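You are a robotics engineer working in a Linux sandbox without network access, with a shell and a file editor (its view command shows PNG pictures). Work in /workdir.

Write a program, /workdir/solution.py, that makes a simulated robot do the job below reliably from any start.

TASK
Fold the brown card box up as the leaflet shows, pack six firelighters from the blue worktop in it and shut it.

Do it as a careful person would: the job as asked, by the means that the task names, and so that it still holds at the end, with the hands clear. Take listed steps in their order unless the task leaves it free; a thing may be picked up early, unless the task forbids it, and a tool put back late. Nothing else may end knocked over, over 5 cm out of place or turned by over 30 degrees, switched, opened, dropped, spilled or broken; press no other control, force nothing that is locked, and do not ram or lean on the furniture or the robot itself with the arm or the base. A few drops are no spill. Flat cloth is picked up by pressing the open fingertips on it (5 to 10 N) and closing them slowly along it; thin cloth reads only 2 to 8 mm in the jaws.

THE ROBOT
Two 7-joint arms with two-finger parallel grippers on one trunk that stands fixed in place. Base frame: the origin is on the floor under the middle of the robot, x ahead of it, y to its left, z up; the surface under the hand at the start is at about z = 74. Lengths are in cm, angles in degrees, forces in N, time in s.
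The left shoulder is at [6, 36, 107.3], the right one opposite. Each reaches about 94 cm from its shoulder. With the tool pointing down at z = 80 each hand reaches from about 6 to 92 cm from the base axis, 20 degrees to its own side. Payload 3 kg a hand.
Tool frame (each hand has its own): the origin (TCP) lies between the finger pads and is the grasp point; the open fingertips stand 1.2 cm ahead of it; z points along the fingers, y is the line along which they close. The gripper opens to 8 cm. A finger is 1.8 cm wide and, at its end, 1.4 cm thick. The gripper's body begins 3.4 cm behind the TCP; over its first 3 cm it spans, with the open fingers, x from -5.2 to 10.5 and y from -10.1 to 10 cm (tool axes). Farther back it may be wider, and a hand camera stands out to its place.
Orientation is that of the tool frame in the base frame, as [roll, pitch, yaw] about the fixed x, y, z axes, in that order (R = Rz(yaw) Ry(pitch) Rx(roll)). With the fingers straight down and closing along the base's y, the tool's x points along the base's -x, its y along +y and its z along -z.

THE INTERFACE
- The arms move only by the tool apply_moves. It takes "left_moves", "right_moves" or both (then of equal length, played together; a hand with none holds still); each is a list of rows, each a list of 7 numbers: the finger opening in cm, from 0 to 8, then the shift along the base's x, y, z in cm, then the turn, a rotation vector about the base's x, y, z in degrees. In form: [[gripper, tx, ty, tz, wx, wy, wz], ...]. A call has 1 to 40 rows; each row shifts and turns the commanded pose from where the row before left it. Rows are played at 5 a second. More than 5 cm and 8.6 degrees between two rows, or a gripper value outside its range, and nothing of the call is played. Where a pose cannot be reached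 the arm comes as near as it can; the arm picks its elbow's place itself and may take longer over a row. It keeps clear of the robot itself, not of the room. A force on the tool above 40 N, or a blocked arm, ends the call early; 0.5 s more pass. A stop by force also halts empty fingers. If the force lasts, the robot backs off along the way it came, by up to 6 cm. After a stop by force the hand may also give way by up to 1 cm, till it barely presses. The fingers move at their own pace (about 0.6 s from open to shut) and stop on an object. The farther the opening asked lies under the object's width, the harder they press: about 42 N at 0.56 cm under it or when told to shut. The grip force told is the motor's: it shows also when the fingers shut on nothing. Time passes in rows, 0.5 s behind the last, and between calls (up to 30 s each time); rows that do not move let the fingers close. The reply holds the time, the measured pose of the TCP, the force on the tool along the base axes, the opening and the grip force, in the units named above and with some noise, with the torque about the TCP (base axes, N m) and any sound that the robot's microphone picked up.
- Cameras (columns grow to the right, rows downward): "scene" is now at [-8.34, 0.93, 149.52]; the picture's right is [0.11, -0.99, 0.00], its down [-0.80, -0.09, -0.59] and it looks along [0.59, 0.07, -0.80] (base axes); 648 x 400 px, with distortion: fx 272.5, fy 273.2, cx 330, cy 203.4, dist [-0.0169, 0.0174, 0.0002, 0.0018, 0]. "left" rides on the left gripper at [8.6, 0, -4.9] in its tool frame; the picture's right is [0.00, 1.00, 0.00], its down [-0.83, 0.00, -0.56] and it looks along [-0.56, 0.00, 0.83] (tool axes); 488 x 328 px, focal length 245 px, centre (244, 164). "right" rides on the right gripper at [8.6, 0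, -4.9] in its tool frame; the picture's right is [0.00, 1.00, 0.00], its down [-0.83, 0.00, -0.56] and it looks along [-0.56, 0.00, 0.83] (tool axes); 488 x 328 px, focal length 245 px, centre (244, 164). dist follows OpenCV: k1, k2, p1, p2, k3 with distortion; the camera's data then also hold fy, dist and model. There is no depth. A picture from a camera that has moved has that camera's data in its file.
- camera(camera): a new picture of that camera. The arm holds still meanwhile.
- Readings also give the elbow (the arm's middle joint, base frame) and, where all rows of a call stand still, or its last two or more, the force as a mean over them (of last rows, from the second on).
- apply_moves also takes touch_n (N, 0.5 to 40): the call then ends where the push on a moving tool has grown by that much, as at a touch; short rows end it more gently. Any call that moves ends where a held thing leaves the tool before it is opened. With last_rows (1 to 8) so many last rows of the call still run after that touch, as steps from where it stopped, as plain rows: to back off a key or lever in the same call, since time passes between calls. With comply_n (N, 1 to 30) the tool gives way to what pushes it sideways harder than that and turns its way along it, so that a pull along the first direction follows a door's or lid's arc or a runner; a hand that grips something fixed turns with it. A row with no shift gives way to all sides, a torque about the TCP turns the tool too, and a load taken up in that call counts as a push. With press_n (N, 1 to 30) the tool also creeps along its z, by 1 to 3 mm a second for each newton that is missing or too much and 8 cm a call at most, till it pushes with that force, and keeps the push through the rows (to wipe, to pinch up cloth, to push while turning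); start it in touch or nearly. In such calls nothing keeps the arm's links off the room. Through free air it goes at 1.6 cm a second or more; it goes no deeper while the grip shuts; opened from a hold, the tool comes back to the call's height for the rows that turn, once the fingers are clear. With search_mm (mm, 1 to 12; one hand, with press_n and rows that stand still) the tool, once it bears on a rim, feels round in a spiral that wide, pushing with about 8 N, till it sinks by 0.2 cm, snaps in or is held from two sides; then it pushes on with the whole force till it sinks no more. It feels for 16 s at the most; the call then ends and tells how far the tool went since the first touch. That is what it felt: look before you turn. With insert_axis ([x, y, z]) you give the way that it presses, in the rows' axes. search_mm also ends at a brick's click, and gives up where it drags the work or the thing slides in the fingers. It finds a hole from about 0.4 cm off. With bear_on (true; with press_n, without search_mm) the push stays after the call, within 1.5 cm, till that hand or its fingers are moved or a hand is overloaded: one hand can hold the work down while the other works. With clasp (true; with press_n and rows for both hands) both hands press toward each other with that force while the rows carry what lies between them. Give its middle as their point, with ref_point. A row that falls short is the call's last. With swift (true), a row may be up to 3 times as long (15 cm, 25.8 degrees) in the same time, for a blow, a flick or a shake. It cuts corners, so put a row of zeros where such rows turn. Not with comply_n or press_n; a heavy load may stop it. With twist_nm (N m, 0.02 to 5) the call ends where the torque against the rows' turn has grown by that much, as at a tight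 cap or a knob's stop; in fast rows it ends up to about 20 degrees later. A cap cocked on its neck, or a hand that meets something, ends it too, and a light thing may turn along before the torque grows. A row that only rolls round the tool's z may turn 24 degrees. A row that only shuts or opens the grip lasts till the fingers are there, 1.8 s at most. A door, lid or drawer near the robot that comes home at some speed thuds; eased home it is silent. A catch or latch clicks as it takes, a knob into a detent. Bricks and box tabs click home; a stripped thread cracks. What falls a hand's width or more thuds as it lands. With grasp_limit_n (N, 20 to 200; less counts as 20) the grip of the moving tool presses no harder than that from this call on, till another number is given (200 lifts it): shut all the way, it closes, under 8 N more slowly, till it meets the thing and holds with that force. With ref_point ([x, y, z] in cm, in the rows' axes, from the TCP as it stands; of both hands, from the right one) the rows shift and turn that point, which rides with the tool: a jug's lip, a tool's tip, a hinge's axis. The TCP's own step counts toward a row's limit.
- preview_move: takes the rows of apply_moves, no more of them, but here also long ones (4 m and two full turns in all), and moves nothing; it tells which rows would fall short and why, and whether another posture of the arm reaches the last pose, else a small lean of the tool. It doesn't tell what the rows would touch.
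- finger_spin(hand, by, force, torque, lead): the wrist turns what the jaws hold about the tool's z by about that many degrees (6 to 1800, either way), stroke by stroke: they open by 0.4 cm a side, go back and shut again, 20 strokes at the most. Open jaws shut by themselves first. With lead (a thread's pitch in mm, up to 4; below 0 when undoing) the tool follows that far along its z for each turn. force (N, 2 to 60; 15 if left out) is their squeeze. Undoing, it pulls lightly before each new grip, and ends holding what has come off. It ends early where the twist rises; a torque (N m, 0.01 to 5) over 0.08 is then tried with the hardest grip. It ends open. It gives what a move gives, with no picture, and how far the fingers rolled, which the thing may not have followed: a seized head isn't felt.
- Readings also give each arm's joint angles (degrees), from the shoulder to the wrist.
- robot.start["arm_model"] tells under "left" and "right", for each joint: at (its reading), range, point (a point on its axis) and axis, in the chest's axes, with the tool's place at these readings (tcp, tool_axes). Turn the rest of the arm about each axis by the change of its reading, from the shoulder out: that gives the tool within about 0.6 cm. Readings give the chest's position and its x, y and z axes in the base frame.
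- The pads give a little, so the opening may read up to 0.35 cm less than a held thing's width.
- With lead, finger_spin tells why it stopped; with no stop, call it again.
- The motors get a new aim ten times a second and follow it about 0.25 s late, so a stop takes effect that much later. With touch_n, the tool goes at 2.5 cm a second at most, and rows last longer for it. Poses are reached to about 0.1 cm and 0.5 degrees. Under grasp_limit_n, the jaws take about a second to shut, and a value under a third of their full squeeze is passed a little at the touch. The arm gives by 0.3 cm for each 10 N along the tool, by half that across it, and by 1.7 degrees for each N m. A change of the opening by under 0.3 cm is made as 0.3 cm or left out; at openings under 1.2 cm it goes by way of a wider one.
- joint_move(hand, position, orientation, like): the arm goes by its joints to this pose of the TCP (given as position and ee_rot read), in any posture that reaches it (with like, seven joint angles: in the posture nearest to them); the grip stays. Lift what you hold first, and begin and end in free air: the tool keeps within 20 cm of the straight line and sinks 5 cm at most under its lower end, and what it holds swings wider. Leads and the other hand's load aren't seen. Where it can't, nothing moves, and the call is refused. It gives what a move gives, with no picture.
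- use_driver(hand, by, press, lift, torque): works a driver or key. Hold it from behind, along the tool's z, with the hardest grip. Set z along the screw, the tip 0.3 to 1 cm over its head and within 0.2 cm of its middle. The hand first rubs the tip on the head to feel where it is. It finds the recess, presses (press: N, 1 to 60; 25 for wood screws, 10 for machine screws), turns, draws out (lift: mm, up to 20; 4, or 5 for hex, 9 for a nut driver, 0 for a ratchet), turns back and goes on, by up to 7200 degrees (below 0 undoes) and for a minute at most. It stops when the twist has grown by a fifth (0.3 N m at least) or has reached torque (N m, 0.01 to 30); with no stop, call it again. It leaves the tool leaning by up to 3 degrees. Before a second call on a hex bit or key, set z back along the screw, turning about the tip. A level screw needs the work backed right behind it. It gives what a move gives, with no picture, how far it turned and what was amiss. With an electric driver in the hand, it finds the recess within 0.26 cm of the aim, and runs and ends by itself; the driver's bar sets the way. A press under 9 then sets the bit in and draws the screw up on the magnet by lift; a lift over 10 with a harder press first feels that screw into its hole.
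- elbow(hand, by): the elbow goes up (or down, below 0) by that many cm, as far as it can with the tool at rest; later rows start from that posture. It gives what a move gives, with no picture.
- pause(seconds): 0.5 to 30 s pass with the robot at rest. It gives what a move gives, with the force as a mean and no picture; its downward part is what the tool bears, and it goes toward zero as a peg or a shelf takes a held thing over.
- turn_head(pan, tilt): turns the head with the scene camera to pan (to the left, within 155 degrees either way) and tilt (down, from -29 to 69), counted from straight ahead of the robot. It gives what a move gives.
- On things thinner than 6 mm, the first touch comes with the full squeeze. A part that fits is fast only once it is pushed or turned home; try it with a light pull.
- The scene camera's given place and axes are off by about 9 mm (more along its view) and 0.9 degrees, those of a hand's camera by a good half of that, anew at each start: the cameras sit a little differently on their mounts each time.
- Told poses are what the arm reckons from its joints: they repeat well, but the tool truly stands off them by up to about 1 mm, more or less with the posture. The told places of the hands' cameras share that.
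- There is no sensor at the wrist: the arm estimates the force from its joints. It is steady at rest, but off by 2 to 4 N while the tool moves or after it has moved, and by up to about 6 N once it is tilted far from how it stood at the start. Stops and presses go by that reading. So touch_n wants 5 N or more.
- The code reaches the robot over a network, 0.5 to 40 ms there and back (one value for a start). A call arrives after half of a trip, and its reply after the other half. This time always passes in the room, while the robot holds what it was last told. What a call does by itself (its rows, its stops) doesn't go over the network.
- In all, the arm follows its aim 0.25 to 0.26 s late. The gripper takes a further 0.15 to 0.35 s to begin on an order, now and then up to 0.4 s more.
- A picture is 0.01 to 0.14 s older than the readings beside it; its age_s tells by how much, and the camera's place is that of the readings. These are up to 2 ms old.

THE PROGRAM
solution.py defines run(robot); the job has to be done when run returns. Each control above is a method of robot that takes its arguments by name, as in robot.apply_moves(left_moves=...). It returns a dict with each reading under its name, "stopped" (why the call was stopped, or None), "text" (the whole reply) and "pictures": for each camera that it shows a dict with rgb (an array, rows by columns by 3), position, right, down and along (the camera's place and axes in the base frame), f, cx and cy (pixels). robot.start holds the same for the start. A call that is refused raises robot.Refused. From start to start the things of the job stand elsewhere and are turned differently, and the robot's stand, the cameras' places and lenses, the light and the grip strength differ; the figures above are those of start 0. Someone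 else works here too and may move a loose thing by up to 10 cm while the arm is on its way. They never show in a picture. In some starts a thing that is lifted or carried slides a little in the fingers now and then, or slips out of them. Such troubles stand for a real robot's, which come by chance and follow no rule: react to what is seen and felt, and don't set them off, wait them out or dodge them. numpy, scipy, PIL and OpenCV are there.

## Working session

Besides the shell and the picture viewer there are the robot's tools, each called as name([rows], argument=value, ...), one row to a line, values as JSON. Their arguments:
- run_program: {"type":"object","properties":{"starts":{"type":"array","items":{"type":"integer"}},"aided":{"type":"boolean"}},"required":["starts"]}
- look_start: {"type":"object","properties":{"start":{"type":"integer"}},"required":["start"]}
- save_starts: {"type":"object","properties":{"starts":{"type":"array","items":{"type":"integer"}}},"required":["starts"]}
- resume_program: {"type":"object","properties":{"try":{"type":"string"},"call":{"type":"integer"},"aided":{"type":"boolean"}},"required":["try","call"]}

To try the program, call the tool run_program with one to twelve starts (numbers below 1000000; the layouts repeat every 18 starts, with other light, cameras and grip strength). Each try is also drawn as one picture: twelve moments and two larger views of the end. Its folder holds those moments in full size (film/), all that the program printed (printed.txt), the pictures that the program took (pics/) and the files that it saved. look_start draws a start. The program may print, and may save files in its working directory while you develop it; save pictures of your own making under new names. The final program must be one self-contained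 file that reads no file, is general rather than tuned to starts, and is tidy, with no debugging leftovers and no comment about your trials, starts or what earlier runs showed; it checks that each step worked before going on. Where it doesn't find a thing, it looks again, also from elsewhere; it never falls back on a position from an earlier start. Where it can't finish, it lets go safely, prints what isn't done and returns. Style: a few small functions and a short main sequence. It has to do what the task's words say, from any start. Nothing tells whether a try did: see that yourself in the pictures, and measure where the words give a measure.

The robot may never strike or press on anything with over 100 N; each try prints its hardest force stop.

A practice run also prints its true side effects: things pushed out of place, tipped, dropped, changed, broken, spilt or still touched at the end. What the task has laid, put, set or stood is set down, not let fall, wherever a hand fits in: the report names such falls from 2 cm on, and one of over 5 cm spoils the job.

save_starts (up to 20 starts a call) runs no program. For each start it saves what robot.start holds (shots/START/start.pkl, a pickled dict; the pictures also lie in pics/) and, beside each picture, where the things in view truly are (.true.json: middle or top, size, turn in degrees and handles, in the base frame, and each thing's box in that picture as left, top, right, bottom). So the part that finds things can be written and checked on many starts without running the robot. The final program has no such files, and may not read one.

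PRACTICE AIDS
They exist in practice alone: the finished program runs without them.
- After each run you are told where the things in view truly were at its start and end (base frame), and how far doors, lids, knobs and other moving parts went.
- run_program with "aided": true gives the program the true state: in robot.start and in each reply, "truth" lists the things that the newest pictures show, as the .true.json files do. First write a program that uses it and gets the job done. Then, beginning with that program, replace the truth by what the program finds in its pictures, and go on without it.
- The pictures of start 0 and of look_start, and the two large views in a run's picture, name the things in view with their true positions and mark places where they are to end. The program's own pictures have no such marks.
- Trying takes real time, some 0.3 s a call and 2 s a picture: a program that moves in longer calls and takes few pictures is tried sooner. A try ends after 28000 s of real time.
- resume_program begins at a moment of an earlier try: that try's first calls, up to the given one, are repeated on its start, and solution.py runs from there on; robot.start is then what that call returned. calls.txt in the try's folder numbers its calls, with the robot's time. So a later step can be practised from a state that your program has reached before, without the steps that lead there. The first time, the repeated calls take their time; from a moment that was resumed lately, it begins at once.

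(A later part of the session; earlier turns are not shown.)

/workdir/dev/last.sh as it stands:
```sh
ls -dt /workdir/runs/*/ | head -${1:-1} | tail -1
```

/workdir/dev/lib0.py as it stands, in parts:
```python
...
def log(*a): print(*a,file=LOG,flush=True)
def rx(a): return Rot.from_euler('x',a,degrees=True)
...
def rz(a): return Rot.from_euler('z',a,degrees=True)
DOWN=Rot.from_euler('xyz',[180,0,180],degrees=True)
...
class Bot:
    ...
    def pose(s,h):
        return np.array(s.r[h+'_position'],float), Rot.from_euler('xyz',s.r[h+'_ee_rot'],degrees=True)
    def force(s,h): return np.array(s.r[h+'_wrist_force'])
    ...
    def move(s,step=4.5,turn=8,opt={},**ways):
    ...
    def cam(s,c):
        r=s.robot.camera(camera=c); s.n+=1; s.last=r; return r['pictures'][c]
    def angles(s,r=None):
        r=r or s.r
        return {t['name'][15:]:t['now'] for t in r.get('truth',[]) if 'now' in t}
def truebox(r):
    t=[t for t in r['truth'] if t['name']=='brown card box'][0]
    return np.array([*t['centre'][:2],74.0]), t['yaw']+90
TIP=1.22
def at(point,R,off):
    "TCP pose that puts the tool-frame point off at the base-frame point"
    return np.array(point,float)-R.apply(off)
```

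```bash
cd /workdir; d=$(dev/last.sh); cat $d/log.txt; ls $d/pics | grep png | xargs
```

```text
down [14.    0.13] F [0.4 3.4] 0.0
in [12.96  0.13] F [11.5  4.8] -0.0
5 [12.92  0.17] F [10.4  1.3] 1.1
10 [12.87  0.49] F [9.3 0.8] 5.9
15 [12.83  0.78] F [ 8.4 -1. ] 9.9
20 [12.8   1.07] F [ 8.9 -2.8] 11.2
25 [12.72  1.32] F [12.  -1.5] 14.0
STOP 12 stopped in row 1 (right hand): the force on the tool passed its limit at 40 N (the readings are from after the stop); the commanded pose is now the measured one
released [12.99  1.35] F [0.7 1.2] 1.3
down [13.8   0.12] F [-0.6  1.8] 1.3
in [12.56  0.12] F [2.1 3.3] 0.7
6 [12.53  0.37] F [-0.9  0.5] 0.6
11 [12.47  0.64] F [-1.4  0.8] 0.6
16 [12.34  0.94] F [ 0.1 -0.5] 0.6
21 [12.27  1.27] F [0.5 1. ] 0.6
26 [12.14  1.64] F [-0.9 -0.1] 0.6
31 [11.97  1.87] F [-1.1  0.6] 0.6
36 [11.89  2.13] F [-0.7 -0.3] 0.6
41 [11.71  2.38] F [-1.8  0. ] 0.6
46 [11.47  2.7 ] F [-1.1  0.2] 0.6
released [14.3   2.69] F [-1.3  0.9] 0.6
down [13.99  0.1 ] F [-2.4  1.6] 0.6
in [12.73  0.13] F [ 0.4 -0.3] 0.4
5 [12.77  0.4 ] F [-0.1  0.7] 0.4
10 [12.69  0.75] F [-0.7  1.1] 0.4
15 [12.68  1.04] F [-0.8 -0.5] 0.4
20 [12.54  1.36] F [0.4 0.5] 0.4
25 [12.44  1.65] F [-1.2  0.5] 0.4
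30 [12.23  1.93] F [-0.8  0.8] 0.4
35 [12.14  2.19] F [-0.6  0.9] 0.4
40 [11.85  2.53] F [-0.2  0.6] 0.4
45 [11.69  2.76] F [-0.8 -0.5] 0.4
50 [11.49  2.95] F [-0.8  0.2] 0.4
55 [11.2   3.17] F [ 0.1 -0.1] 0.4
60 [10.97  3.28] F [ 1.1 -0.3] 0.4
released [13.97  3.32] F [-0.6 -0.3] 0.4
('push', 12) [11.97  0.98] F [1.1 0.6] 0.4
   rel [13.49  1.01] F [-1.4  0.8] 0.4
('push', 11) [10.96  1.48] F [1. 0.] 0.4
   rel [13.42  1.5 ] F [-0.9  0. ] 0.4
('push', 10) [10.1   1.98] F [-0.8  1.2] 0.4
   rel [13.57  1.97] F [-0.1 -0.7] 0.4
('push', 9.3) [9.2  2.02] F [-0.6  1.4] 0.4
   rel [13.45  2.04] F [-0.9 -0.3] 0.4
('push', 8.5) [8.43 1.98] F [-0.3 -0.2] 0.4
   rel [13.41  2.02] F [-0.8  0.3] 0.4
('push', 7.8) [7.75 1.98] F [-1.7  0.5] 0.4
   rel [13.41  2.04] F [-1.   0.5] 0.4
('push', 7) [6.93 1.99] F [0.5 0.5] 0.4
   rel [13.46  1.97] F [-1.1  0.4] 0.4
('push', 6.5) [6.37 1.55] F [-0.6  1. ] 0.4
   rel [13.39  2.07] F [-0.7 -0.6] 0.4
('push', 6.3) [6.24 0.95] F [-1.   0.9] 0.4
   rel [13.45  1.94] F [-0.7  0.4] 0.4
('push', 6.3) [6.32 0.78] F [-1.5  0.7] 0.4
   rel [13.43  2.13] F [-0.1  0.3] 0.4
   20s [13.47  2.1 ] F [-1.3 -0.5] 0.4
   20s [13.47  2.1 ] F [-1.3 -0.5] 0.4
   20s [13.47  2.1 ] F [-1.3 -0.5] 0.4
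000_left.png 000_right.png 000_scene.png 004_right.png 054_right.png 090_right.png
```

```bash
cd /workdir/dev; cat > e3.py <<'E'
def run(robot):
    b=Bot(robot)
    c,a=truebox(b.r); B=rz(a)
    W=lambda u,v,z: c+B.apply([u,v,z])
    RR=B*rx(15)*rz(90)*DOWN; RL=B*rz(-90)*DOWN
    ang=lambda:b.angles()['left side']
    def rep(tag):
        p,Q=b.pose('left'); q=B.inv().apply(p+Q.apply(off)-c)
        log(tag,q[1:],'F',b.force('left')[1:],'g',b.r['left_grip_width'],b.r['left_finger_force'],'ang',ang(),truebox(b.r)[0][:2])
    def P(v,z,phi,w,g):
        R=B*rx(phi)*DOWN
        return (at(W(0,v,z),R,[0,-w/2-1.4,TIP]),R,g)
    w=5.0; off=[0,-w/2-1.4,TIP]; v0=13.07+0.3-w-1.4
    b.move(left=[P(v0,8,-2,w,w)]); b.cam('left')
    b.move(left=[P(v0,1,-2,w,w)])
    b.move(step=0.2,left=[P(v0,0.0,-2,w,w)]); rep('down')
    b.move(left=[P(v0,0.0,-2,w,4.5)]+[P(v0,0.0,-2,w,4.5)]*2); rep('close')
    for phi in [1,5,10,15,20,25,30]:
        b.move(turn=1.5,left=[P(v0,0.0,phi,w,4.5 if phi<16 else 4.2)]); rep(phi)
    b.move(left=[P(v0,0.0,phi,w,7)]); rep('open')
    b.move(left=[P(v0,5.0,phi,w,7),P(v0,9.0,0,w,7)]); rep('up')
    if ang()<5: return
    c=truebox(b.r)[0]
    off=[-0.88,0,TIP]
    L=lambda v,z:(at(W(0,v,z),RL,off),RL,0)
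    hold=lambda z:(at(W(0,-3.5,z),RR,[0.88,0,TIP]),RR,0)
    b.move(left=[L(14.5,9),L(14.5,0.5)])
    b.move(right=[hold(10),hold(1)])
    b.move(step=0.2,right=[hold(-0.3)])
    b.cam('right')
    for v,z in [(12,0.5),(11,1),(10,2),(9.3,2),(8.5,2),(7.8,2),(7,2),(6.5,1.5),(6.3,1),(6.3,0.7)]:
        b.cmd['left']=b.pose('left')
        b.move(step=0.3,left=[L(min(13.5,v+4),z)]+([L(v,2)] if v<7 else [])+[L(v,z)]); rep(('push',v))
        b.move(step=1,left=[L(v,max(2,z) if v<7 else z),L(13.5,max(2,z) if v<7 else z)]); rep('   rel')
        if ang()<5: return
    for i in range(2):
        b.r=robot.pause(seconds=20); rep('   20s')
    b.cam('right')
E
cat lib0.py e3.py > ../solution.py
```

```text
(no output)
```

run_program(starts=[0], aided=true)

```text
start 0: the program ran to its end; ended at 18 s after 14 calls; force stops 0; side effects: none; picture: runs/010_start0/film.png
truly, at the start (base frame, cm): brown card box middle [46.7, -3.9, 74.1], turned -89.0 degrees; firelighter middle [53.0, 23.5, 75.3], turned 40.0 degrees; brown card box inside top [46.9, -3.9, 74.3], turned -89.0 degrees; firelighter middle [55.4, -31.7, 75.3], turned 83.0 degrees; firelighter middle [44.1, 21.3, 75.3], turned -89.0 degrees; firelighter middle [40.4, 34.0, 75.3], turned -60.0 degrees; firelighter middle [42.8, -21.9, 75.3], turned 54.0 degrees; firelighter middle [52.6, -22.6, 75.3], turned 177.0 degrees; brown card box right back ear middle [55.9, -14.8, 74.1], turned to 0.0 degrees (shut 90.0, open 0.0); brown card box right side middle [46.8, -15.0, 74.1], turned to 0.0 degrees (shut 90.0, open 0.0); brown card box right lid wing middle [64.8, -13.8, 74.1], turned to 0.0 degrees (shut 90.0, open 0.0); brown card box left back ear middle [55.6, 7.3, 74.1],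 turned to 0.0 degrees (shut 90.0, open 0.0); brown card box left side middle [46.6, 7.2, 74.1], turned to 0.0 degrees (shut 90.0, open 0.0); brown card box left lid wing middle [64.5, 6.5, 74.1], turned to 0.0 degrees (shut 90.0, open 0.0); brown card box right front ear middle [37.6, -15.1, 74.1], turned to 0.0 degrees (shut 90.0, open 0.0); brown card box back wall middle [55.8, -3.8, 74.1], turned to -0.0 degrees (shut 90.0, open 0.0)
truly, at the end (base frame, cm): brown card box middle [46.8, -4.8, 74.2], turned -89.0 degrees; firelighter middle [53.0, 23.5, 75.3], turned 40.0 degrees; brown card box inside top [47.0, -4.8, 74.3], turned -89.0 degrees; firelighter middle [55.4, -31.7, 75.3], turned 83.0 degrees; firelighter middle [44.1, 21.3, 75.3], turned -89.0 degrees; firelighter middle [40.4, 34.0, 75.3], turned -60.0 degrees; firelighter middle [42.8, -21.9, 75.3], turned 54.0 degrees; firelighter middle [52.6, -22.6, 75.3], turned 177.0 degrees; brown card box left side middle [46.6, 6.3, 74.2], turned to 1.4 degrees (shut 90.0, open 0.0); brown card box left back ear middle [55.6, 6.5, 74.2], turned to 0.0 degrees (shut 90.0, open 0.0); brown card box left front ear middle [37.4, 6.1, 74.2], turned to 0.0 degrees (shut 90.0, open 0.0); brown card box front wall middle [37.7, -5.0, 74.2], turned to 0.1 degrees (shut 90.0, open 0.0); brown card box back wall middle [55.9, -4.6, 74.2], turned to -0.0 degrees (shut 90.0, open 0.0); brown card box wall top middle [35.4, -5.0, 74.2], turned to -0.0 degrees (shut 90.0, open 0.0); brown card box inner wall middle [33.2, -5.1, 74.2], turned to -0.0 degrees (shut 90.0, open 0.0); brown card box left lid wing middle [64.6, 5.7, 74.2], turned to 0.0 degrees (shut 90.0, open 0.0)
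truly, parts that move: brown card box right back ear turns from 90 (shut) to 0 (open) degrees: 0 at the start, 0 to 0 on the way, 0 at the end; brown card box right side turns from 90 (shut) to 0 (open) degrees: 0 at the start, 0 to 0 on the way, 0 at the end; brown card box right lid wing turns from 90 (shut) to 0 (open) degrees: 0 at the start, 0 to 0 on the way, 0 at the end; brown card box left back ear turns from 90 (shut) to 0 (open) degrees: 0 at the start, 0 to 0 on the way, 0 at the end; brown card box left side turns from 90 (shut) to 0 (open) degrees: 0 at the start, 0 to 1.6 on the way, 1.4 at the end; brown card box left lid wing turns from 90 (shut) to 0 (open) degrees: 0 at the start, 0 to 0 on the way, 0 at the end; brown card box right front ear turns from 90 (shut) to 0 (open) degrees: 0 at the start, 0 to 0 on the way, 0 at the end; brown card box back wall turns from 90 (shut) to 0 (open) degrees: -0 at the start, -0 to -0 on the way, -0 at the end
```

```bash
cd /workdir; d=$(dev/last.sh); cat $d/log.txt; ls $d/pics | grep png | xargs
```

```text
down [6.95 0.33] F [0.3 7.4] g 5.0 0.1 ang 0.0 [46.7 -3.9]
close [6.93 0.36] F [-1.3  7.5] g 4.55 2.6 ang -0.0 [46.7 -3.8]
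1 [6.94 0.31] F [-1.7  5.6] g 4.55 2.4 ang 1.6 [46.7 -3.8]
5 [6.95 0.27] F [-1.5  4.1] g 4.48 0.1 ang 1.4 [46.7 -3.8]
10 [6.98 0.23] F [-0.7  4.3] g 4.48 0.1 ang 1.4 [46.7 -3.8]
15 [6.97 0.22] F [-0.6  3.3] g 4.48 0.1 ang 1.4 [46.7 -3.8]
20 [6.98 0.15] F [-0.5  3.7] g 4.14 0.1 ang 1.4 [46.7 -3.7]
25 [7.02 0.14] F [-0.5  3. ] g 4.14 0.0 ang 1.4 [46.7 -3.6]
30 [7.02 0.11] F [0.3 0.9] g 4.14 0.0 ang 1.4 [46.7 -3.7]
open [7.06 0.61] F [ 5.5 16.6] g 6.81 0.1 ang 1.4 [46.9 -4.7]
up [7.03 9.09] F [-0.6  1.4] g 6.96 0.0 ang 1.4 [46.8 -4.8]
000_left.png 000_right.png 000_scene.png 002_left.png
```

```bash
cd /workdir/dev; python3 - <<'E'
s=open('e3.py').read()
a=s.index("    w=5.0;"); b=s.index("    if ang()<5: return\n    c=")
s=s[:a]+'''    w=6.0; off=[0,-w/2-1.4,TIP]; v0=13.07+0.3-w-1.4
    b.move(left=[P(v0,8,-2,w,w)]); b.cam('left')
    b.move(left=[P(v0,1,-2,w,w)])
    b.move(step=0.2,left=[P(v0,-0.3,-2,w,w)]); rep('down')
    for g in [5.6,5.3,5.0]:
        b.move(left=[P(v0,-0.3,-2,w,g)]*3); rep(('close',g))
    b.r=robot.pause(seconds=3); rep('3s')
    w=b.r['left_grip_width']; off=[0,-w/2-1.4,TIP]; p,Q=b.pose('left'); v0=B.inv().apply(p+Q.apply(off)-c)[1]
    b.move(left=[P(v0,-0.5,-2,w,g)]); rep('more')
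    b.g['left']=0
    b.move(opt=dict(grasp_limit_n=20),left=[P(v0,-0.5,-2,w,0)]*2); rep('limit')
    for phi in [1,5,10,15,20,25,30]:
        w=b.r['left_grip_width']; off=[0,-w/2-1.4,TIP]
        if w<3: break
        b.move(turn=1.5,left=[P(v0,-0.5,phi,w,0)]); rep(phi)
    b.move(left=[P(v0,0.3,phi,w,0)]); rep('ease')
    b.g['left']=w+1
    b.move(left=[P(v0,0.6,phi,w,w+1)]*3); rep('open')
    b.move(left=[P(v0,5.0,phi,w,w+1),P(v0,9.0,0,w,7)]); rep('up')
'''+s[b:]
open('e3.py','w').write(s)
E
cat lib0.py e3.py > ../solution.py
```

```text
(no output)
```

run_program(starts=[0], aided=true)

```text
start 0: the program ran to its end; ended at 21 s after 15 calls; force stops 1, the hardest at 40 N; side effects: none; picture: runs/011_start0/film.png
truly, at the start (base frame, cm): brown card box middle [46.7, -3.9, 74.1], turned -89.0 degrees; firelighter middle [53.0, 23.5, 75.3], turned 40.0 degrees; brown card box inside top [46.9, -3.9, 74.3], turned -89.0 degrees; firelighter middle [55.4, -31.7, 75.3], turned 83.0 degrees; firelighter middle [44.1, 21.3, 75.3], turned -89.0 degrees; firelighter middle [40.4, 34.0, 75.3], turned -60.0 degrees; firelighter middle [42.8, -21.9, 75.3], turned 54.0 degrees; firelighter middle [52.6, -22.6, 75.3], turned 177.0 degrees; brown card box right back ear middle [55.9, -14.8, 74.1], turned to 0.0 degrees (shut 90.0, open 0.0); brown card box right side middle [46.8, -15.0, 74.1], turned to 0.0 degrees (shut 90.0, open 0.0); brown card box right lid wing middle [64.8, -13.8, 74.1], turned to 0.0 degrees (shut 90.0, open 0.0); brown card box left back ear middle [55.6, 7.3, 74.1], turned to 0.0 degrees (shut 90.0, open 0.0); brown card box left side middle [46.6, 7.2, 74.1], turned to 0.0 degrees (shut 90.0, open 0.0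); brown card box left lid wing middle [64.5, 6.5, 74.1], turned to 0.0 degrees (shut 90.0, open 0.0); brown card box right front ear middle [37.6, -15.1, 74.1], turned to 0.0 degrees (shut 90.0, open 0.0); brown card box back wall middle [55.8, -3.8, 74.1], turned to -0.0 degrees (shut 90.0, open 0.0)
truly, at the end (base frame, cm): brown card box middle [46.8, -4.6, 74.2], turned -89.0 degrees; firelighter middle [53.0, 23.5, 75.3], turned 40.0 degrees; brown card box inside top [47.0, -4.6, 74.3], turned -89.0 degrees; firelighter middle [55.4, -31.7, 75.3], turned 83.0 degrees; firelighter middle [44.1, 21.3, 75.3], turned -89.0 degrees; firelighter middle [40.4, 34.0, 75.3], turned -60.0 degrees; firelighter middle [42.8, -21.9, 75.3], turned 54.0 degrees; firelighter middle [52.6, -22.6, 75.3], turned 177.0 degrees; brown card box left side middle [46.6, 6.5, 74.2], turned to 0.1 degrees (shut 90.0, open 0.0); brown card box left front ear middle [37.4, 6.4, 74.2], turned to 0.0 degrees (shut 90.0, open 0.0); brown card box left back ear middle [55.7, 6.7, 74.2], turned to 0.1 degrees (shut 90.0, open 0.0); brown card box front wall middle [37.7, -4.7, 74.2], turned to 0.1 degrees (shut 90.0, open 0.0); brown card box back wall middle [55.9, -4.4, 74.2], turned to 0.0 degrees (shut 90.0, open 0.0); brown card box wall top middle [35.4, -4.8, 74.2], turned to -0.0 degrees (shut 90.0, open 0.0); brown card box inner wall middle [33.1, -4.8, 74.2], turned to -0.0 degrees (shut 90.0, open 0.0); brown card box left lid wing middle [64.6, 5.9, 74.2], turned to 0.0 degrees (shut 90.0, open 0.0)
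truly, parts that move: brown card box right back ear turns from 90 (shut) to 0 (open) degrees: 0 at the start, 0 to 0 on the way, 0 at the end; brown card box right side turns from 90 (shut) to 0 (open) degrees: 0 at the start, 0 to 0 on the way, 0 at the end; brown card box right lid wing turns from 90 (shut) to 0 (open) degrees: 0 at the start, 0 to 0 on the way, 0 at the end; brown card box left back ear turns from 90 (shut) to 0 (open) degrees: 0 at the start, 0 to 0.1 on the way, 0.1 at the end; brown card box left side turns from 90 (shut) to 0 (open) degrees: 0 at the start, 0 to 1.3 on the way, 0.1 at the end; brown card box left lid wing turns from 90 (shut) to 0 (open) degrees: 0 at the start, 0 to 0 on the way, 0 at the end; brown card box right front ear turns from 90 (shut) to 0 (open) degrees: 0 at the start, 0 to 0 on the way, 0 at the end; brown card box back wall turns from 90 (shut) to 0 (open) degrees: -0 at the start, -0 to -0 on the way, 0 at the end
```

```bash
cd /workdir; d=$(dev/last.sh); cat $d/log.txt; ls $d/pics | grep png | xargs
```

```text
down [5.9  0.34] F [ 4.  17.1] g 5.99 0.1 ang 0.0 [46.7 -3.9]
('close', 5.6) [5.87 0.35] F [-0.1 15.3] g 5.66 4.2 ang -0.0 [46.8 -3.8]
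('close', 5.3) [5.9  0.35] F [ 1.5 17.7] g 5.37 4.2 ang 0.3 [46.8 -4. ]
('close', 5.0) [5.95 0.35] F [ 3.8 18.2] g 5.22 9.8 ang 0.3 [46.8 -4. ]
3s [5.95 0.35] F [ 3.6 18.4] g 5.22 10.5 ang 0.3 [46.8 -4. ]
more [6.35 0.32] F [ 4.2 21.6] g 5.22 10.0 ang 0.3 [46.8 -4. ]
STOP 9 stopped in row 1 (left hand): the force on the tool passed its limit at 40 N (the readings are from after the stop); the commanded pose is now the measured one
limit [6.26 0.4 ] F [-2.3  0.1] g 4.74 0.0 ang 0.9 [46.8 -4.7]
1 [6.32 0.29] F [ 1.7 16.7] g 3.85 15.3 ang 1.3 [46.8 -4.9]
5 [6.09 0.11] F [-3.  12.8] g 1.44 0.2 ang 0.1 [46.8 -4.5]
ease [6.34 0.19] F [-1.1  1.2] g 0.0 17.1 ang 0.1 [46.8 -4.6]
open [6.35 0.5 ] F [-2.   0.1] g 2.41 0.0 ang 0.1 [46.8 -4.6]
up [6.41 8.99] F [-0.9  0.5] g 6.99 0.1 ang 0.1 [46.8 -4.6]
000_left.png 000_right.png 000_scene.png 002_left.png
```

```bash
cd /workdir/dev; cat > e4.py <<'E'
def run(robot):
    b=Bot(robot)
    c,a=truebox(b.r); B=rz(a)
    W=lambda u,v,z: c+B.apply([u,v,z])
    RR=B*rx(20)*rz(90)*DOWN; RL=B*rz(-90)*DOWN
    hold=lambda z,v=-4.5:(at(W(0,v,z),RR,[0.88,0,TIP]),RR,0)
    ang=lambda:b.angles()['left side']
    def rep(tag):
        p,Q=b.pose('left'); q=B.inv().apply(p+Q.apply(off)-c)
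        log(tag,q[1:],'F',b.force('left')[1:],ang(),truebox(b.r)[0][1].round(1),b.force('right')[2])
    b.move(right=[hold(10),hold(1)])
    b.move(step=0.2,right=[hold(-0.5)])
    b.cam('right')
    off=[-0.88,0,TIP]
    L=lambda v,z:(at(W(0,v,z),RL,off),RL,0)
    for v,z in [(18,-0.3),(6.5,0.05)]:
        b.move(left=[L(v,6),L(v,1)]); b.move(step=0.2,left=[L(v,z)]); rep('press')
        for dv in [0.5,1,1.5]:
            b.move(step=0.1,left=[L(v+dv,z)]); rep('drag')
        b.move(left=[L(v+1,6)]); b.cmd['left']=b.pose('left')
    off=[0,2.5,TIP]; g=5
    L=lambda v,z,t=-5:(at(W(0,v,z),B*rx(t)*DOWN,off),B*rx(t)*DOWN,g)
    for top in [28,45]:
        c=truebox(b.r)[0]; t0=np.radians(ang())
        b.cmd['left']=b.pose('left')
        b.move(left=[L(16,6),L(14,0.5)])
        b.move(step=0.2,left=[L(14,0.1)]); rep('down')
        pre=0.5
        r=3.92-pre; dz=0.1-3.92*np.sin(t0)
        b.move(step=0.2,left=[L(9.15+3.92*np.cos(t0)-pre,0.1)]); rep('in')
        for th in np.arange(ang()+5,top+4,5):
            t=np.radians(th)
            b.move(step=0.1,left=[L(9.15+3.92*np.cos(t)-pre,dz+3.92*np.sin(t))]); rep(round(th))
        p,Q=b.pose('left')
        b.move(left=[(p+[0,2.5,0],Q,g)]); rep('released')
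        b.move(left=[(p+[0,2.5,4],Q,g)])
    if ang()<5: return
    off=[-0.88,0,TIP]; c=truebox(b.r)[0]
    L=lambda v,z:(at(W(0,v,z),RL,off),RL,0)
    b.move(left=[L(16,9),L(14.5,0.3)])
    for v,z in [(12,0.3),(11,1),(10,2),(9.3,2),(8.5,2),(7.8,2),(7,2),(6.5,1.5),(6.3,1),(6.3,0.7)]:
        b.cmd['left']=b.pose('left')
        b.move(step=0.3,left=[L(min(13.5,v+4),z)]+([L(v,2)] if v<7 else [])+[L(v,z)]); rep(('push',v))
        b.move(step=1,left=[L(v,max(2,z) if v<7 else z),L(13.5,max(2,z) if v<7 else z)]); rep('   rel')
        if ang()<5: return
    for i in range(2):
        b.r=robot.pause(seconds=20); rep('   20s')
    b.cam('right')
E
cat lib0.py e4.py > ../solution.py
```

```text
(no output)
```

run_program(starts=[0], aided=true)

```text
start 0: the program ran to its end; ended at 59 s after 40 calls; force stops 0; side effects: fl box is still touched; picture: runs/012_start0/film.png
truly, at the start (base frame, cm): brown card box middle [46.7, -3.9, 74.1], turned -89.0 degrees; firelighter middle [53.0, 23.5, 75.3], turned 40.0 degrees; brown card box inside top [46.9, -3.9, 74.3], turned -89.0 degrees; firelighter middle [55.4, -31.7, 75.3], turned 83.0 degrees; firelighter middle [44.1, 21.3, 75.3], turned -89.0 degrees; firelighter middle [40.4, 34.0, 75.3], turned -60.0 degrees; firelighter middle [42.8, -21.9, 75.3], turned 54.0 degrees; firelighter middle [52.6, -22.6, 75.3], turned 177.0 degrees; brown card box right back ear middle [55.9, -14.8, 74.1], turned to 0.0 degrees (shut 90.0, open 0.0); brown card box right side middle [46.8, -15.0, 74.1], turned to 0.0 degrees (shut 90.0, open 0.0); brown card box right lid wing middle [64.8, -13.8, 74.1], turned to 0.0 degrees (shut 90.0, open 0.0); brown card box left back ear middle [55.6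, 7.3, 74.1], turned to 0.0 degrees (shut 90.0, open 0.0); brown card box left side middle [46.6, 7.2, 74.1], turned to 0.0 degrees (shut 90.0, open 0.0); brown card box left lid wing middle [64.5, 6.5, 74.1], turned to 0.0 degrees (shut 90.0, open 0.0); brown card box right front ear middle [37.6, -15.1, 74.1], turned to 0.0 degrees (shut 90.0, open 0.0); brown card box back wall middle [55.8, -3.8, 74.1], turned to -0.0 degrees (shut 90.0, open 0.0)
truly, at the end (base frame, cm): brown card box middle [46.9, -4.0, 74.1], turned -89.0 degrees; firelighter middle [53.0, 23.5, 75.3], turned 40.0 degrees; brown card box inside top [47.0, -4.0, 74.3], turned -89.0 degrees; firelighter middle [55.4, -31.7, 75.3], turned 83.0 degrees; firelighter middle [44.1, 21.3, 75.3], turned -89.0 degrees; firelighter middle [40.4, 34.0, 75.3], turned -60.0 degrees; firelighter middle [42.8, -21.9, 75.3], turned 54.0 degrees; brown card box right side middle [47.0, -15.2, 74.2], turned to 0.0 degrees (shut 90.0, open 0.0); brown card box left side middle [46.7, 7.1, 74.2], turned to 0.1 degrees (shut 90.0, open 0.0); brown card box front wall middle [37.7, -4.2, 74.2], turned to 0.0 degrees (shut 90.0, open 0.0); brown card box back wall middle [56.0, -3.9, 74.1], turned to 0.0 degrees (shut 90.0, open 0.0); brown card box right front ear middle [37.8, -15.3, 74.2], turned to 0.0 degrees (shut 90.0, open 0.0); brown card box left front ear middle [37.5, 6.9, 74.2], turned to 0.0 degrees (shut 90.0, open 0.0); brown card box wall top middle [35.4, -4.2, 74.2], turned to -0.0 degrees (shut 90.0, open 0.0); brown card box left back ear middle [55.7, 7.2, 74.2], turned to 0.0 degrees (shut 90.0, open 0.0); brown card box inner wall middle [33.2, -4.3, 74.2], turned to -0.0 degrees (shut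 90.0, open 0.0)
truly, parts that move: brown card box right back ear turns from 90 (shut) to 0 (open) degrees: 0 at the start, 0 to 0 on the way, 0 at the end; brown card box right side turns from 90 (shut) to 0 (open) degrees: 0 at the start, 0 to 0 on the way, 0 at the end; brown card box right lid wing turns from 90 (shut) to 0 (open) degrees: 0 at the start, 0 to 0 on the way, 0 at the end; brown card box left back ear turns from 90 (shut) to 0 (open) degrees: 0 at the start, 0 to 0 on the way, 0 at the end; brown card box left side turns from 90 (shut) to 0 (open) degrees: 0 at the start, 0 to 16.1 on the way, 0.1 at the end; brown card box left lid wing turns from 90 (shut) to 0 (open) degrees: 0 at the start, 0 to 0 on the way, 0 at the end; brown card box right front ear turns from 90 (shut) to 0 (open) degrees: 0 at the start, 0 to 0 on the way, 0 at the end; brown card box back wall turns from 90 (shut) to 0 (open) degrees: -0 at the start, -0 to -0 on the way, 0 at the end
```

```bash
cd /workdir; d=$(dev/last.sh); cat $d/log.txt; ls $d/pics | grep png | xargs
```

```text
press [18.02  0.02] F [-0.1 12.5] 0.0 -3.9 18.4
drag [18.21  0.01] F [-8.4  9.8] 0.0 -3.9 18.5
drag [18.63  0.02] F [-8.9  9.9] 0.0 -3.9 18.0
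drag [19.18  0.01] F [-9.1  9.3] 0.0 -3.9 18.2
press [6.4  0.33] F [1.1 6.8] 0.0 -3.9 17.6
drag [6.64 0.34] F [-5.1  6.8] 0.0 -3.9 18.2
drag [7.16 0.31] F [-5.3  5.8] 0.0 -3.8 18.3
drag [7.65 0.33] F [-5.5  6.8] 0.0 -3.8 18.2
down [14.03  0.16] F [-0.3  1. ] 0.0 -3.8 17.1
in [12.85  0.17] F [6.2 1.3] -0.0 -3.9 17.6
5 [12.83  0.43] F [ 5.2 -1.1] 3.2 -3.9 17.7
10 [12.52  0.83] F [-0.2  1.2] 1.2 -3.9 17.5
15 [12.45  1.13] F [-0.2  0.2] 1.2 -3.9 17.1
20 [12.34  1.46] F [ 0.2 -0.5] 1.2 -3.9 18.3
25 [12.25  1.76] F [-0.6  1.3] 1.2 -3.9 17.6
30 [12.03  2.1 ] F [-0.3  0.9] 1.2 -3.9 17.6
released [14.53  2.19] F [-1.2  1.8] 1.2 -3.9 18.0
down [13.89  0.14] F [0.1 0.8] 1.2 -3.9 17.7
in [12.9   0.14] F [9.2 1.2] 0.9 -3.9 17.6
6 [12.85  0.37] F [ 6.9 -1.1] 4.2 -4.0 17.5
11 [12.83  0.66] F [ 5.6 -2. ] 8.4 -4.0 17.9
16 [12.73  0.88] F [ 7.4 -1.6] 12.1 -4.0 19.7
21 [12.65  1.18] F [ 8.3 -1.5] 16.1 -4.1 19.7
26 [12.12  1.71] F [-0.9  0.9] 0.1 -4.1 19.6
31 [12.01  2.02] F [-0.2 -0.7] 0.1 -4.1 19.8
36 [11.8   2.35] F [-0.8  0.2] 0.1 -4.1 19.8
41 [11.62  2.58] F [-0.8  0.4] 0.1 -4.1 20.0
46 [11.36  2.85] F [ 0.3 -0.2] 0.1 -4.0 19.4
released [13.75  2.87] F [-2.   0.4] 0.1 -4.0 19.9
000_left.png 000_right.png 000_scene.png 004_right.png
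```

```bash
cd /workdir/dev; cat > e5.py <<'E'
def run(robot):
    b=Bot(robot)
    c,a=truebox(b.r); B=rz(a)
    W=lambda u,v,z: c+B.apply([u,v,z])
    ang=lambda:b.angles()['left side']
    st=lambda:'[a%.1f g%.2f f%.0f F%.0f,%.0f]'%(ang(),b.r['left_grip_width'],b.r['left_finger_force'],*b.force('left')[1:])
    def P(v,z,phi,w,g):
        R=B*rx(phi)*DOWN
        return (at(W(0,v,z),R,[0,-w/2-1.4,TIP]),R,g)
    b.move(left=[P(8,8,-2,5,5)]); b.cam('left')
    for D,zp,under in [(0.5,-0.2,0.4),(0.5,-0.35,0.6),(1.5,-0.2,0.4),(1.5,-0.35,0.6),(3,-0.35,0.6)]:
        c,a=truebox(b.r); B=rz(a)
        b.cmd['left']=b.pose('left')
        wc=3.92+D-1.4; w=wc+0.9; v0=9.15-D-0.5; t0=-np.degrees(0.3/(w+1.4))+0.6
        b.move(left=[P(v0,3,t0,w,w),P(v0,0.8,t0,w,w)])
        b.move(step=0.2,left=[P(v0,zp,t0,w,w)]); out=[st()]
        g=wc-under; b.g['left']=g
        b.move(left=[P(v0,zp,t0,w,g)]*3); out.append(st())
        w1=b.r['left_grip_width']; v0+=(w-w1)/2; w=w1
        for phi in [4,10,20,30]:
            b.move(turn=1.5,left=[P(v0,zp,phi,w,g)]); out.append(st())
            if ang()<2: break
        b.move(left=[P(v0,0.35,phi,w,g)])
        b.g['left']=w+0.6
        b.move(left=[P(v0,0.6,phi,w,w+0.6)]*3)
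        b.move(left=[P(v0,5.0,phi,w,w+0.6),P(v0,6.0,0,w,w+0.6)]); out.append(st())
        log(D,zp,under,*out)
        if ang()>1.5:
            b.move(left=[P(9.5,5,0,0,0),P(9.5,0.2,0,0,0),P(9.5,3,0,0,0)]); log('  flattened',ang())
E
cat lib0.py e5.py > ../solution.py
```

```text
(no output)
```

run_program(starts=[0], aided=true)

```text
start 0: the program ran to its end; ended at 61 s after 46 calls; force stops 0; side effects: none; picture: runs/013_start0/film.png
truly, at the start (base frame, cm): brown card box middle [46.7, -3.9, 74.1], turned -89.0 degrees; firelighter middle [53.0, 23.5, 75.3], turned 40.0 degrees; brown card box inside top [46.9, -3.9, 74.3], turned -89.0 degrees; firelighter middle [55.4, -31.7, 75.3], turned 83.0 degrees; firelighter middle [44.1, 21.3, 75.3], turned -89.0 degrees; firelighter middle [40.4, 34.0, 75.3], turned -60.0 degrees; firelighter middle [42.8, -21.9, 75.3], turned 54.0 degrees; firelighter middle [52.6, -22.6, 75.3], turned 177.0 degrees; brown card box right back ear middle [55.9, -14.8, 74.1], turned to 0.0 degrees (shut 90.0, open 0.0); brown card box right side middle [46.8, -15.0, 74.1], turned to 0.0 degrees (shut 90.0, open 0.0); brown card box right lid wing middle [64.8, -13.8, 74.1], turned to 0.0 degrees (shut 90.0, open 0.0); brown card box left back ear middle [55.6, 7.3, 74.1], turned to 0.0 degrees (shut 90.0, open 0.0); brown card box left side middle [46.6, 7.2, 74.1], turned to 0.0 degrees (shut 90.0, open 0.0); brown card box left lid wing middle [64.5, 6.5, 74.1], turned to 0.0 degrees (shut 90.0, open 0.0); brown card box right front ear middle [37.6, -15.1, 74.1], turned to 0.0 degrees (shut 90.0, open 0.0); brown card box back wall middle [55.8, -3.8, 74.1], turned to -0.0 degrees (shut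 90.0, open 0.0)
truly, at the end (base frame, cm): brown card box middle [46.8, -4.9, 74.2], turned -90.0 degrees; firelighter middle [53.0, 23.5, 75.3], turned 40.0 degrees; brown card box inside top [47.0, -4.9, 74.3], turned -90.0 degrees; firelighter middle [55.4, -31.7, 75.3], turned 83.0 degrees; firelighter middle [44.1, 21.3, 75.3], turned -89.0 degrees; firelighter middle [40.4, 34.0, 75.3], turned -60.0 degrees; firelighter middle [42.8, -21.9, 75.3], turned 54.0 degrees; firelighter middle [52.6, -22.6, 75.3], turned 177.0 degrees; brown card box left side middle [46.9, 6.2, 74.3], turned to 4.9 degrees (shut 90.0, open 0.0); brown card box left front ear middle [37.6, 6.3, 74.3], turned to 0.1 degrees (shut 90.0, open 0.0); brown card box left back ear middle [55.9, 6.2, 74.3], turned to 0.2 degrees (shut 90.0, open 0.0); brown card box front wall middle [37.7, -4.8, 74.2], turned to 0.6 degrees (shut 90.0, open 0.0); brown card box back wall middle [55.9, -4.9, 74.2], turned to -0.0 degrees (shut 90.0, open 0.0); brown card box wall top middle [35.4, -4.8, 74.2], turned to -0.0 degrees (shut 90.0, open 0.0); brown card box inner wall middle [33.1, -4.8, 74.2], turned to -0.0 degrees (shut 90.0, open 0.0); brown card box left lid wing middle [64.8, 5.2, 74.2], turned to 0.0 degrees (shut 90.0, open 0.0)
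truly, parts that move: brown card box right back ear turns from 90 (shut) to 0 (open) degrees: 0 at the start, 0 to 0 on the way, 0 at the end; brown card box right side turns from 90 (shut) to 0 (open) degrees: 0 at the start, 0 to 0 on the way, 0 at the end; brown card box right lid wing turns from 90 (shut) to 0 (open) degrees: 0 at the start, 0 to 0 on the way, 0 at the end; brown card box left back ear turns from 90 (shut) to 0 (open) degrees: 0 at the start, 0 to 0.2 on the way, 0.2 at the end; brown card box left side turns from 90 (shut) to 0 (open) degrees: 0 at the start, 0 to 13.2 on the way, 4.9 at the end; brown card box left lid wing turns from 90 (shut) to 0 (open) degrees: 0 at the start, 0 to 0 on the way, 0 at the end; brown card box right front ear turns from 90 (shut) to 0 (open) degrees: 0 at the start, 0 to 0 on the way, 0 at the end; brown card box back wall turns from 90 (shut) to 0 (open) degrees: -0 at the start, -0 to 0.1 on the way, -0 at the end
```

```bash
cd /workdir; d=$(dev/last.sh); cat $d/log.txt
```

```text
0.5 -0.2 0.4 [a0.0 g3.89 f0 F-1,12] [a-0.0 g2.74 f7 F0,14] [a0.0 g2.59 f0 F-2,10] [a0.0 g3.40 f0 F-1,1]
0.5 -0.35 0.6 [a0.0 g3.89 f0 F4,15] [a-0.0 g2.59 f9 F2,16] [a0.0 g2.37 f0 F-0,11] [a0.0 g3.18 f0 F-1,1]
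1.5 -0.2 0.4 [a0.0 g4.96 f0 F2,13] [a0.3 g3.77 f5 F2,13] [a6.5 g3.74 f4 F-0,10] [a0.0 g3.63 f0 F-0,9] [a0.0 g4.37 f0 F-0,0]
1.5 -0.35 0.6 [a0.0 g4.92 f0 F1,18] [a0.5 g3.63 f9 F-0,18] [a6.6 g3.63 f9 F1,12] [a13.2 g3.63 f7 F2,11] [a3.5 g3.37 f0 F-0,12] [a3.5 g3.37 f0 F-1,12] [a3.5 g4.22 f0 F-2,2]
  flattened 3.5
3 -0.35 0.6 [a3.5 g6.44 f0 F1,16] [a4.0 g5.00 f4 F2,14] [a11.4 g5.00 f3 F-0,10] [a4.9 g4.88 f0 F-1,11] [a4.9 g4.88 f0 F-1,10] [a4.9 g4.88 f0 F0,10] [a4.9 g5.62 f0 F1,1]
  flattened 4.9
```

```bash
cd /workdir/dev; cat > e5.py <<'E'
def run(robot):
    b=Bot(robot)
    c,a=truebox(b.r); B=rz(a)
    W=lambda u,v,z: c+B.apply([u,v,z])
    ang=lambda:b.angles()['left side']
    st=lambda:'[a%.1f g%.2f f%.0f F%.0f,%.0f]'%(ang(),b.r['left_grip_width'],b.r['left_finger_force'],*b.force('left')[1:])
    def P(v,z,phi,w,g):
        R=B*rx(phi)*DOWN
        return (at(W(0,v,z),R,[0,-w/2-1.4,TIP]),R,g)
    b.move(left=[P(8,8,-2,5,5)]); b.cam('left')
    D,zp,under=4.0,-0.55,0.4
    wc=3.92+D-1.4; w=wc+0.9; v0=9.15-D-0.5; t0=-np.degrees(0.3/(w+1.4))+1.2
    b.move(left=[P(v0,3,t0,w,w),P(v0,0.8,t0,w,w)])
    b.move(step=0.2,left=[P(v0,zp,t0,w,w)]); log(st())
    g=wc-under; b.g['left']=g
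    b.move(left=[P(v0,zp,t0,w,g)]*3); log(st())
    for phi in [3,7,11,15,19,23,27]:
        w1=b.r['left_grip_width']; v0+=(w-w1)/2; w=w1
        b.move(turn=1.5,left=[P(v0,zp,phi,w,g)]); s1=st()
        if phi>3 and ang()<4: break
        g=min(g-0.31,b.r['left_grip_width']-0.4) if b.r['left_finger_force']<18 else g; b.g['left']=g
        b.move(left=[P(v0,zp,phi,w,g)]*3); log(phi,round(g,2),s1,st(),truebox(b.r)[0][1])
    b.move(left=[P(v0,0.35,phi,w,g)]); log(st())
    b.g['left']=w+1.5
    b.move(left=[P(v0,0.8,phi,w,w+1.5)]*3); log(st())
    b.move(left=[P(v0+1,2,phi,w,w+1.5),P(v0+1,6.0,phi,w,w+1.5),P(v0,8.0,0,w,w+1.5)]); log(st())
    if ang()<8: return
    c,a=truebox(b.r); B=rz(a)
    RR=B*rx(15)*rz(90)*DOWN; RL=B*rz(-90)*DOWN
    off=[-0.88,0,TIP]
    def rep(tag):
        p,Q=b.pose('left'); q=B.inv().apply(p+Q.apply(off)-c)
        log(tag,q[1:],'F',b.force('left')[1:],'ang',ang(),truebox(b.r)[0][:2])
    L=lambda v,z:(at(W(0,v,z),RL,off),RL,0)
    hold=lambda z:(at(W(0,-4.5,z),RR,[0.88,0,TIP]),RR,0)
    b.move(left=[L(14.5,9),L(14.5,0.5)])
    b.move(right=[hold(10),hold(1)])
    b.move(step=0.2,right=[hold(-0.6)])
    b.cam('right')
    for v,z in [(12,1.5),(11,2),(10,2.5),(9.3,2.5),(8.5,2.5),(7.8,2.5),(7,2),(6.5,1.5)]:
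        b.cmd['left']=b.pose('left')
        b.move(step=0.3,left=[L(v,z)]); rep(('push',v))
        b.move(step=1,left=[L(v+2,z)]); rep('   rel')
        if ang()<5: return
    for i in range(2):
        b.r=robot.pause(seconds=20); rep('   20s')
    b.cam('right')
E
cat lib0.py e5.py > ../solution.py
```

```text
(no output)
```

run_program(starts=[0], aided=true)

```text
start 0: the program ran to its end; ended at 13 s after 11 calls; force stops 1, the hardest at 40 N; side effects: none; picture: runs/014_start0/film.png
truly, at the start (base frame, cm): brown card box middle [46.7, -3.9, 74.1], turned -89.0 degrees; firelighter middle [53.0, 23.5, 75.3], turned 40.0 degrees; brown card box inside top [46.9, -3.9, 74.3], turned -89.0 degrees; firelighter middle [55.4, -31.7, 75.3], turned 83.0 degrees; firelighter middle [44.1, 21.3, 75.3], turned -89.0 degrees; firelighter middle [40.4, 34.0, 75.3], turned -60.0 degrees; firelighter middle [42.8, -21.9, 75.3], turned 54.0 degrees; firelighter middle [52.6, -22.6, 75.3], turned 177.0 degrees; brown card box right back ear middle [55.9, -14.8, 74.1], turned to 0.0 degrees (shut 90.0, open 0.0); brown card box right side middle [46.8, -15.0, 74.1], turned to 0.0 degrees (shut 90.0, open 0.0); brown card box right lid wing middle [64.8, -13.8, 74.1], turned to 0.0 degrees (shut 90.0, open 0.0); brown card box left back ear middle [55.6, 7.3, 74.1], turned to 0.0 degrees (shut 90.0, open 0.0); brown card box left side middle [46.6, 7.2, 74.1], turned to 0.0 degrees (shut 90.0, open 0.0); brown card box left lid wing middle [64.5, 6.5, 74.1], turned to 0.0 degrees (shut 90.0, open 0.0); brown card box right front ear middle [37.6, -15.1, 74.1], turned to 0.0 degrees (shut 90.0, open 0.0); brown card box back wall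 middle [55.8, -3.8, 74.1], turned to -0.0 degrees (shut 90.0, open 0.0)
truly, at the end (base frame, cm): brown card box middle [46.7, -4.0, 74.2], turned -89.0 degrees; firelighter middle [53.0, 23.5, 75.3], turned 40.0 degrees; brown card box inside top [46.8, -4.0, 74.3], turned -89.0 degrees; firelighter middle [55.4, -31.7, 75.3], turned 83.0 degrees; firelighter middle [44.1, 21.3, 75.3], turned -89.0 degrees; firelighter middle [40.4, 34.0, 75.3], turned -60.0 degrees; firelighter middle [42.8, -21.9, 75.3], turned 54.0 degrees; firelighter middle [52.6, -22.6, 75.3], turned 177.0 degrees; brown card box left side middle [46.5, 7.1, 74.2], turned to 0.1 degrees (shut 90.0, open 0.0); brown card box left back ear middle [55.6, 7.2, 74.2], turned to 0.1 degrees (shut 90.0, open 0.0); brown card box left front ear middle [37.3, 7.0, 74.2], turned to 0.1 degrees (shut 90.0, open 0.0); brown card box front wall middle [37.6, -4.1, 74.2], turned to 0.1 degrees (shut 90.0, open 0.0); brown card box back wall middle [55.8, -3.8, 74.2], turned to -0.0 degrees (shut 90.0, open 0.0); brown card box wall top middle [35.3, -4.2, 74.2], turned to -0.0 degrees (shut 90.0, open 0.0); brown card box inner wall middle [33.0, -4.2, 74.2], turned to -0.0 degrees (shut 90.0, open 0.0); brown card box left lid wing middle [64.5, 6.4, 74.2], turned to 0.0 degrees (shut 90.0, open 0.0)
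truly, parts that move: brown card box right back ear turns from 90 (shut) to 0 (open) degrees: 0 at the start, 0 to 0 on the way, 0 at the end; brown card box right side turns from 90 (shut) to 0 (open) degrees: 0 at the start, 0 to 0 on the way, 0 at the end; brown card box right lid wing turns from 90 (shut) to 0 (open) degrees: 0 at the start, 0 to 0 on the way, 0 at the end; brown card box left back ear turns from 90 (shut) to 0 (open) degrees: 0 at the start, 0 to 0.1 on the way, 0.1 at the end; brown card box left side turns from 90 (shut) to 0 (open) degrees: 0 at the start, 0 to 0.1 on the way, 0.1 at the end; brown card box left lid wing turns from 90 (shut) to 0 (open) degrees: 0 at the start, 0 to 0 on the way, 0 at the end; brown card box right front ear turns from 90 (shut) to 0 (open) degrees: 0 at the start, 0 to 0 on the way, 0 at the end; brown card box back wall turns from 90 (shut) to 0 (open) degrees: -0 at the start, -0 to -0 on the way, -0 at the end
```

```bash
cd /workdir; d=$(dev/last.sh); cat $d/log.txt
```

```text
[a0.0 g7.36 f0 F2,19]
STOP 5 stopped in row 1 (left hand): the force on the tool passed its limit at 40 N (the readings are from after the stop); the commanded pose is now the measured one
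[a0.1 g6.14 f0 F-1,1]
3 5.74 [a0.1 g6.14 f0 F1,18] [a0.1 g5.74 f0 F-1,16] -4.2
[a0.1 g5.74 f0 F-1,0]
[a0.1 g7.25 f0 F0,-0]
[a0.1 g7.25 f0 F-1,1]
```

```bash
cd /workdir/dev; python3 - <<'E'
s=open('e5.py').read()
a=s.index("    D,zp,under=4.0"); b=s.index("    b.move(left=[P(v0,0.35,phi")
s=s[:a]+'''    D,zp,under=3.5,-0.7,0.3
    wc=3.92+D-1.4; w=wc+0.9; v0=9.15-D-0.5; t0=-np.degrees(0.3/(w+1.4))+0.3
    b.move(left=[P(v0,3,t0,w,w),P(v0,0.8,t0,w,w)])
    b.move(step=0.2,left=[P(v0,0.1,t0,w,w)]); log(st())
    g=wc-under; b.g['left']=g
    b.move(left=[P(v0,0.1,t0,w,g)]*3); log(st())
    w1=b.r['left_grip_width']; v0+=(w-w1)/2; w=w1
    b.move(step=0.2,left=[P(v0,zp,0.5,w,g)]); log(st())
    g=w-1.2; b.g['left']=g
    b.move(opt=dict(grasp_limit_n=20),left=[P(v0,zp,0.5,w,g)]*3); log(st())
    for phi in [4,9,15,21,27]:
        w1=b.r['left_grip_width']; v0+=(w-w1)/2; w=w1
        b.move(turn=1.5,left=[P(v0,zp,phi,w,g)]); log(phi,st(),truebox(b.r)[0][1])
        if phi>4 and ang()<4: break
'''+s[b:]
open('e5.py','w').write(s)
E
cat lib0.py e5.py > ../solution.py
```

```text
(no output)
```

run_program(starts=[0], aided=true)

```text
start 0: the program ran to its end; ended at 24 s after 15 calls; force stops 0; side effects: none; picture: runs/015_start0/film.png
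truly, at the start (base frame, cm): brown card box middle [46.7, -3.9, 74.1], turned -89.0 degrees; firelighter middle [53.0, 23.5, 75.3], turned 40.0 degrees; brown card box inside top [46.9, -3.9, 74.3], turned -89.0 degrees; firelighter middle [55.4, -31.7, 75.3], turned 83.0 degrees; firelighter middle [44.1, 21.3, 75.3], turned -89.0 degrees; firelighter middle [40.4, 34.0, 75.3], turned -60.0 degrees; firelighter middle [42.8, -21.9, 75.3], turned 54.0 degrees; firelighter middle [52.6, -22.6, 75.3], turned 177.0 degrees; brown card box right back ear middle [55.9, -14.8, 74.1], turned to 0.0 degrees (shut 90.0, open 0.0); brown card box right side middle [46.8, -15.0, 74.1], turned to 0.0 degrees (shut 90.0, open 0.0); brown card box right lid wing middle [64.8, -13.8, 74.1], turned to 0.0 degrees (shut 90.0, open 0.0); brown card box left back ear middle [55.6, 7.3, 74.1], turned to 0.0 degrees (shut 90.0, open 0.0); brown card box left side middle [46.6, 7.2, 74.1], turned to 0.0 degrees (shut 90.0, open 0.0); brown card box left lid wing middle [64.5, 6.5, 74.1], turned to 0.0 degrees (shut 90.0, open 0.0); brown card box right front ear middle [37.6, -15.1, 74.1], turned to 0.0 degrees (shut 90.0, open 0.0); brown card box back wall middle [55.8, -3.8, 74.1], turned to -0.0 degrees (shut 90.0, open 0.0)
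truly, at the end (base frame, cm): brown card box middle [46.8, -4.5, 74.2], turned -89.0 degrees; firelighter middle [53.0, 23.5, 75.3], turned 40.0 degrees; brown card box inside top [47.0, -4.5, 74.3], turned -89.0 degrees; firelighter middle [55.4, -31.7, 75.3], turned 83.0 degrees; firelighter middle [44.1, 21.3, 75.3], turned -89.0 degrees; firelighter middle [40.4, 34.0, 75.3], turned -60.0 degrees; firelighter middle [42.8, -21.9, 75.3], turned 54.0 degrees; firelighter middle [52.6, -22.6, 75.3], turned 177.0 degrees; brown card box left side middle [46.7, 6.6, 74.4], turned to 7.0 degrees (shut 90.0, open 0.0); brown card box left front ear middle [37.4, 6.4, 74.4], turned to 0.0 degrees (shut 90.0, open 0.0); brown card box left back ear middle [55.7, 6.7, 74.4], turned to 0.0 degrees (shut 90.0, open 0.0); brown card box front wall middle [37.7, -4.7, 74.2], turned to 0.2 degrees (shut 90.0, open 0.0); brown card box back wall middle [56.0, -4.4, 74.2], turned to 0.0 degrees (shut 90.0, open 0.0); brown card box wall top middle [35.4, -4.7, 74.2], turned to -0.0 degrees (shut 90.0, open 0.0); brown card box inner wall middle [33.2, -4.8, 74.2], turned to -0.0 degrees (shut 90.0, open 0.0); brown card box left lid wing middle [64.7, 5.9, 74.2], turned to 0.0 degrees (shut 90.0, open 0.0)
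truly, parts that move: brown card box right back ear turns from 90 (shut) to 0 (open) degrees: 0 at the start, 0 to 0 on the way, 0 at the end; brown card box right side turns from 90 (shut) to 0 (open) degrees: 0 at the start, 0 to 0 on the way, 0 at the end; brown card box right lid wing turns from 90 (shut) to 0 (open) degrees: 0 at the start, 0 to 0 on the way, 0 at the end; brown card box left back ear turns from 90 (shut) to 0 (open) degrees: 0 at the start, 0 to 0 on the way, 0 at the end; brown card box left side turns from 90 (shut) to 0 (open) degrees: 0 at the start, 0 to 26.1 on the way, 7 at the end; brown card box left lid wing turns from 90 (shut) to 0 (open) degrees: 0 at the start, 0 to 0 on the way, 0 at the end; brown card box right front ear turns from 90 (shut) to 0 (open) degrees: 0 at the start, 0 to 0 on the way, 0 at the end; brown card box back wall turns from 90 (shut) to 0 (open) degrees: -0 at the start, -0 to -0 on the way, 0 at the end
```

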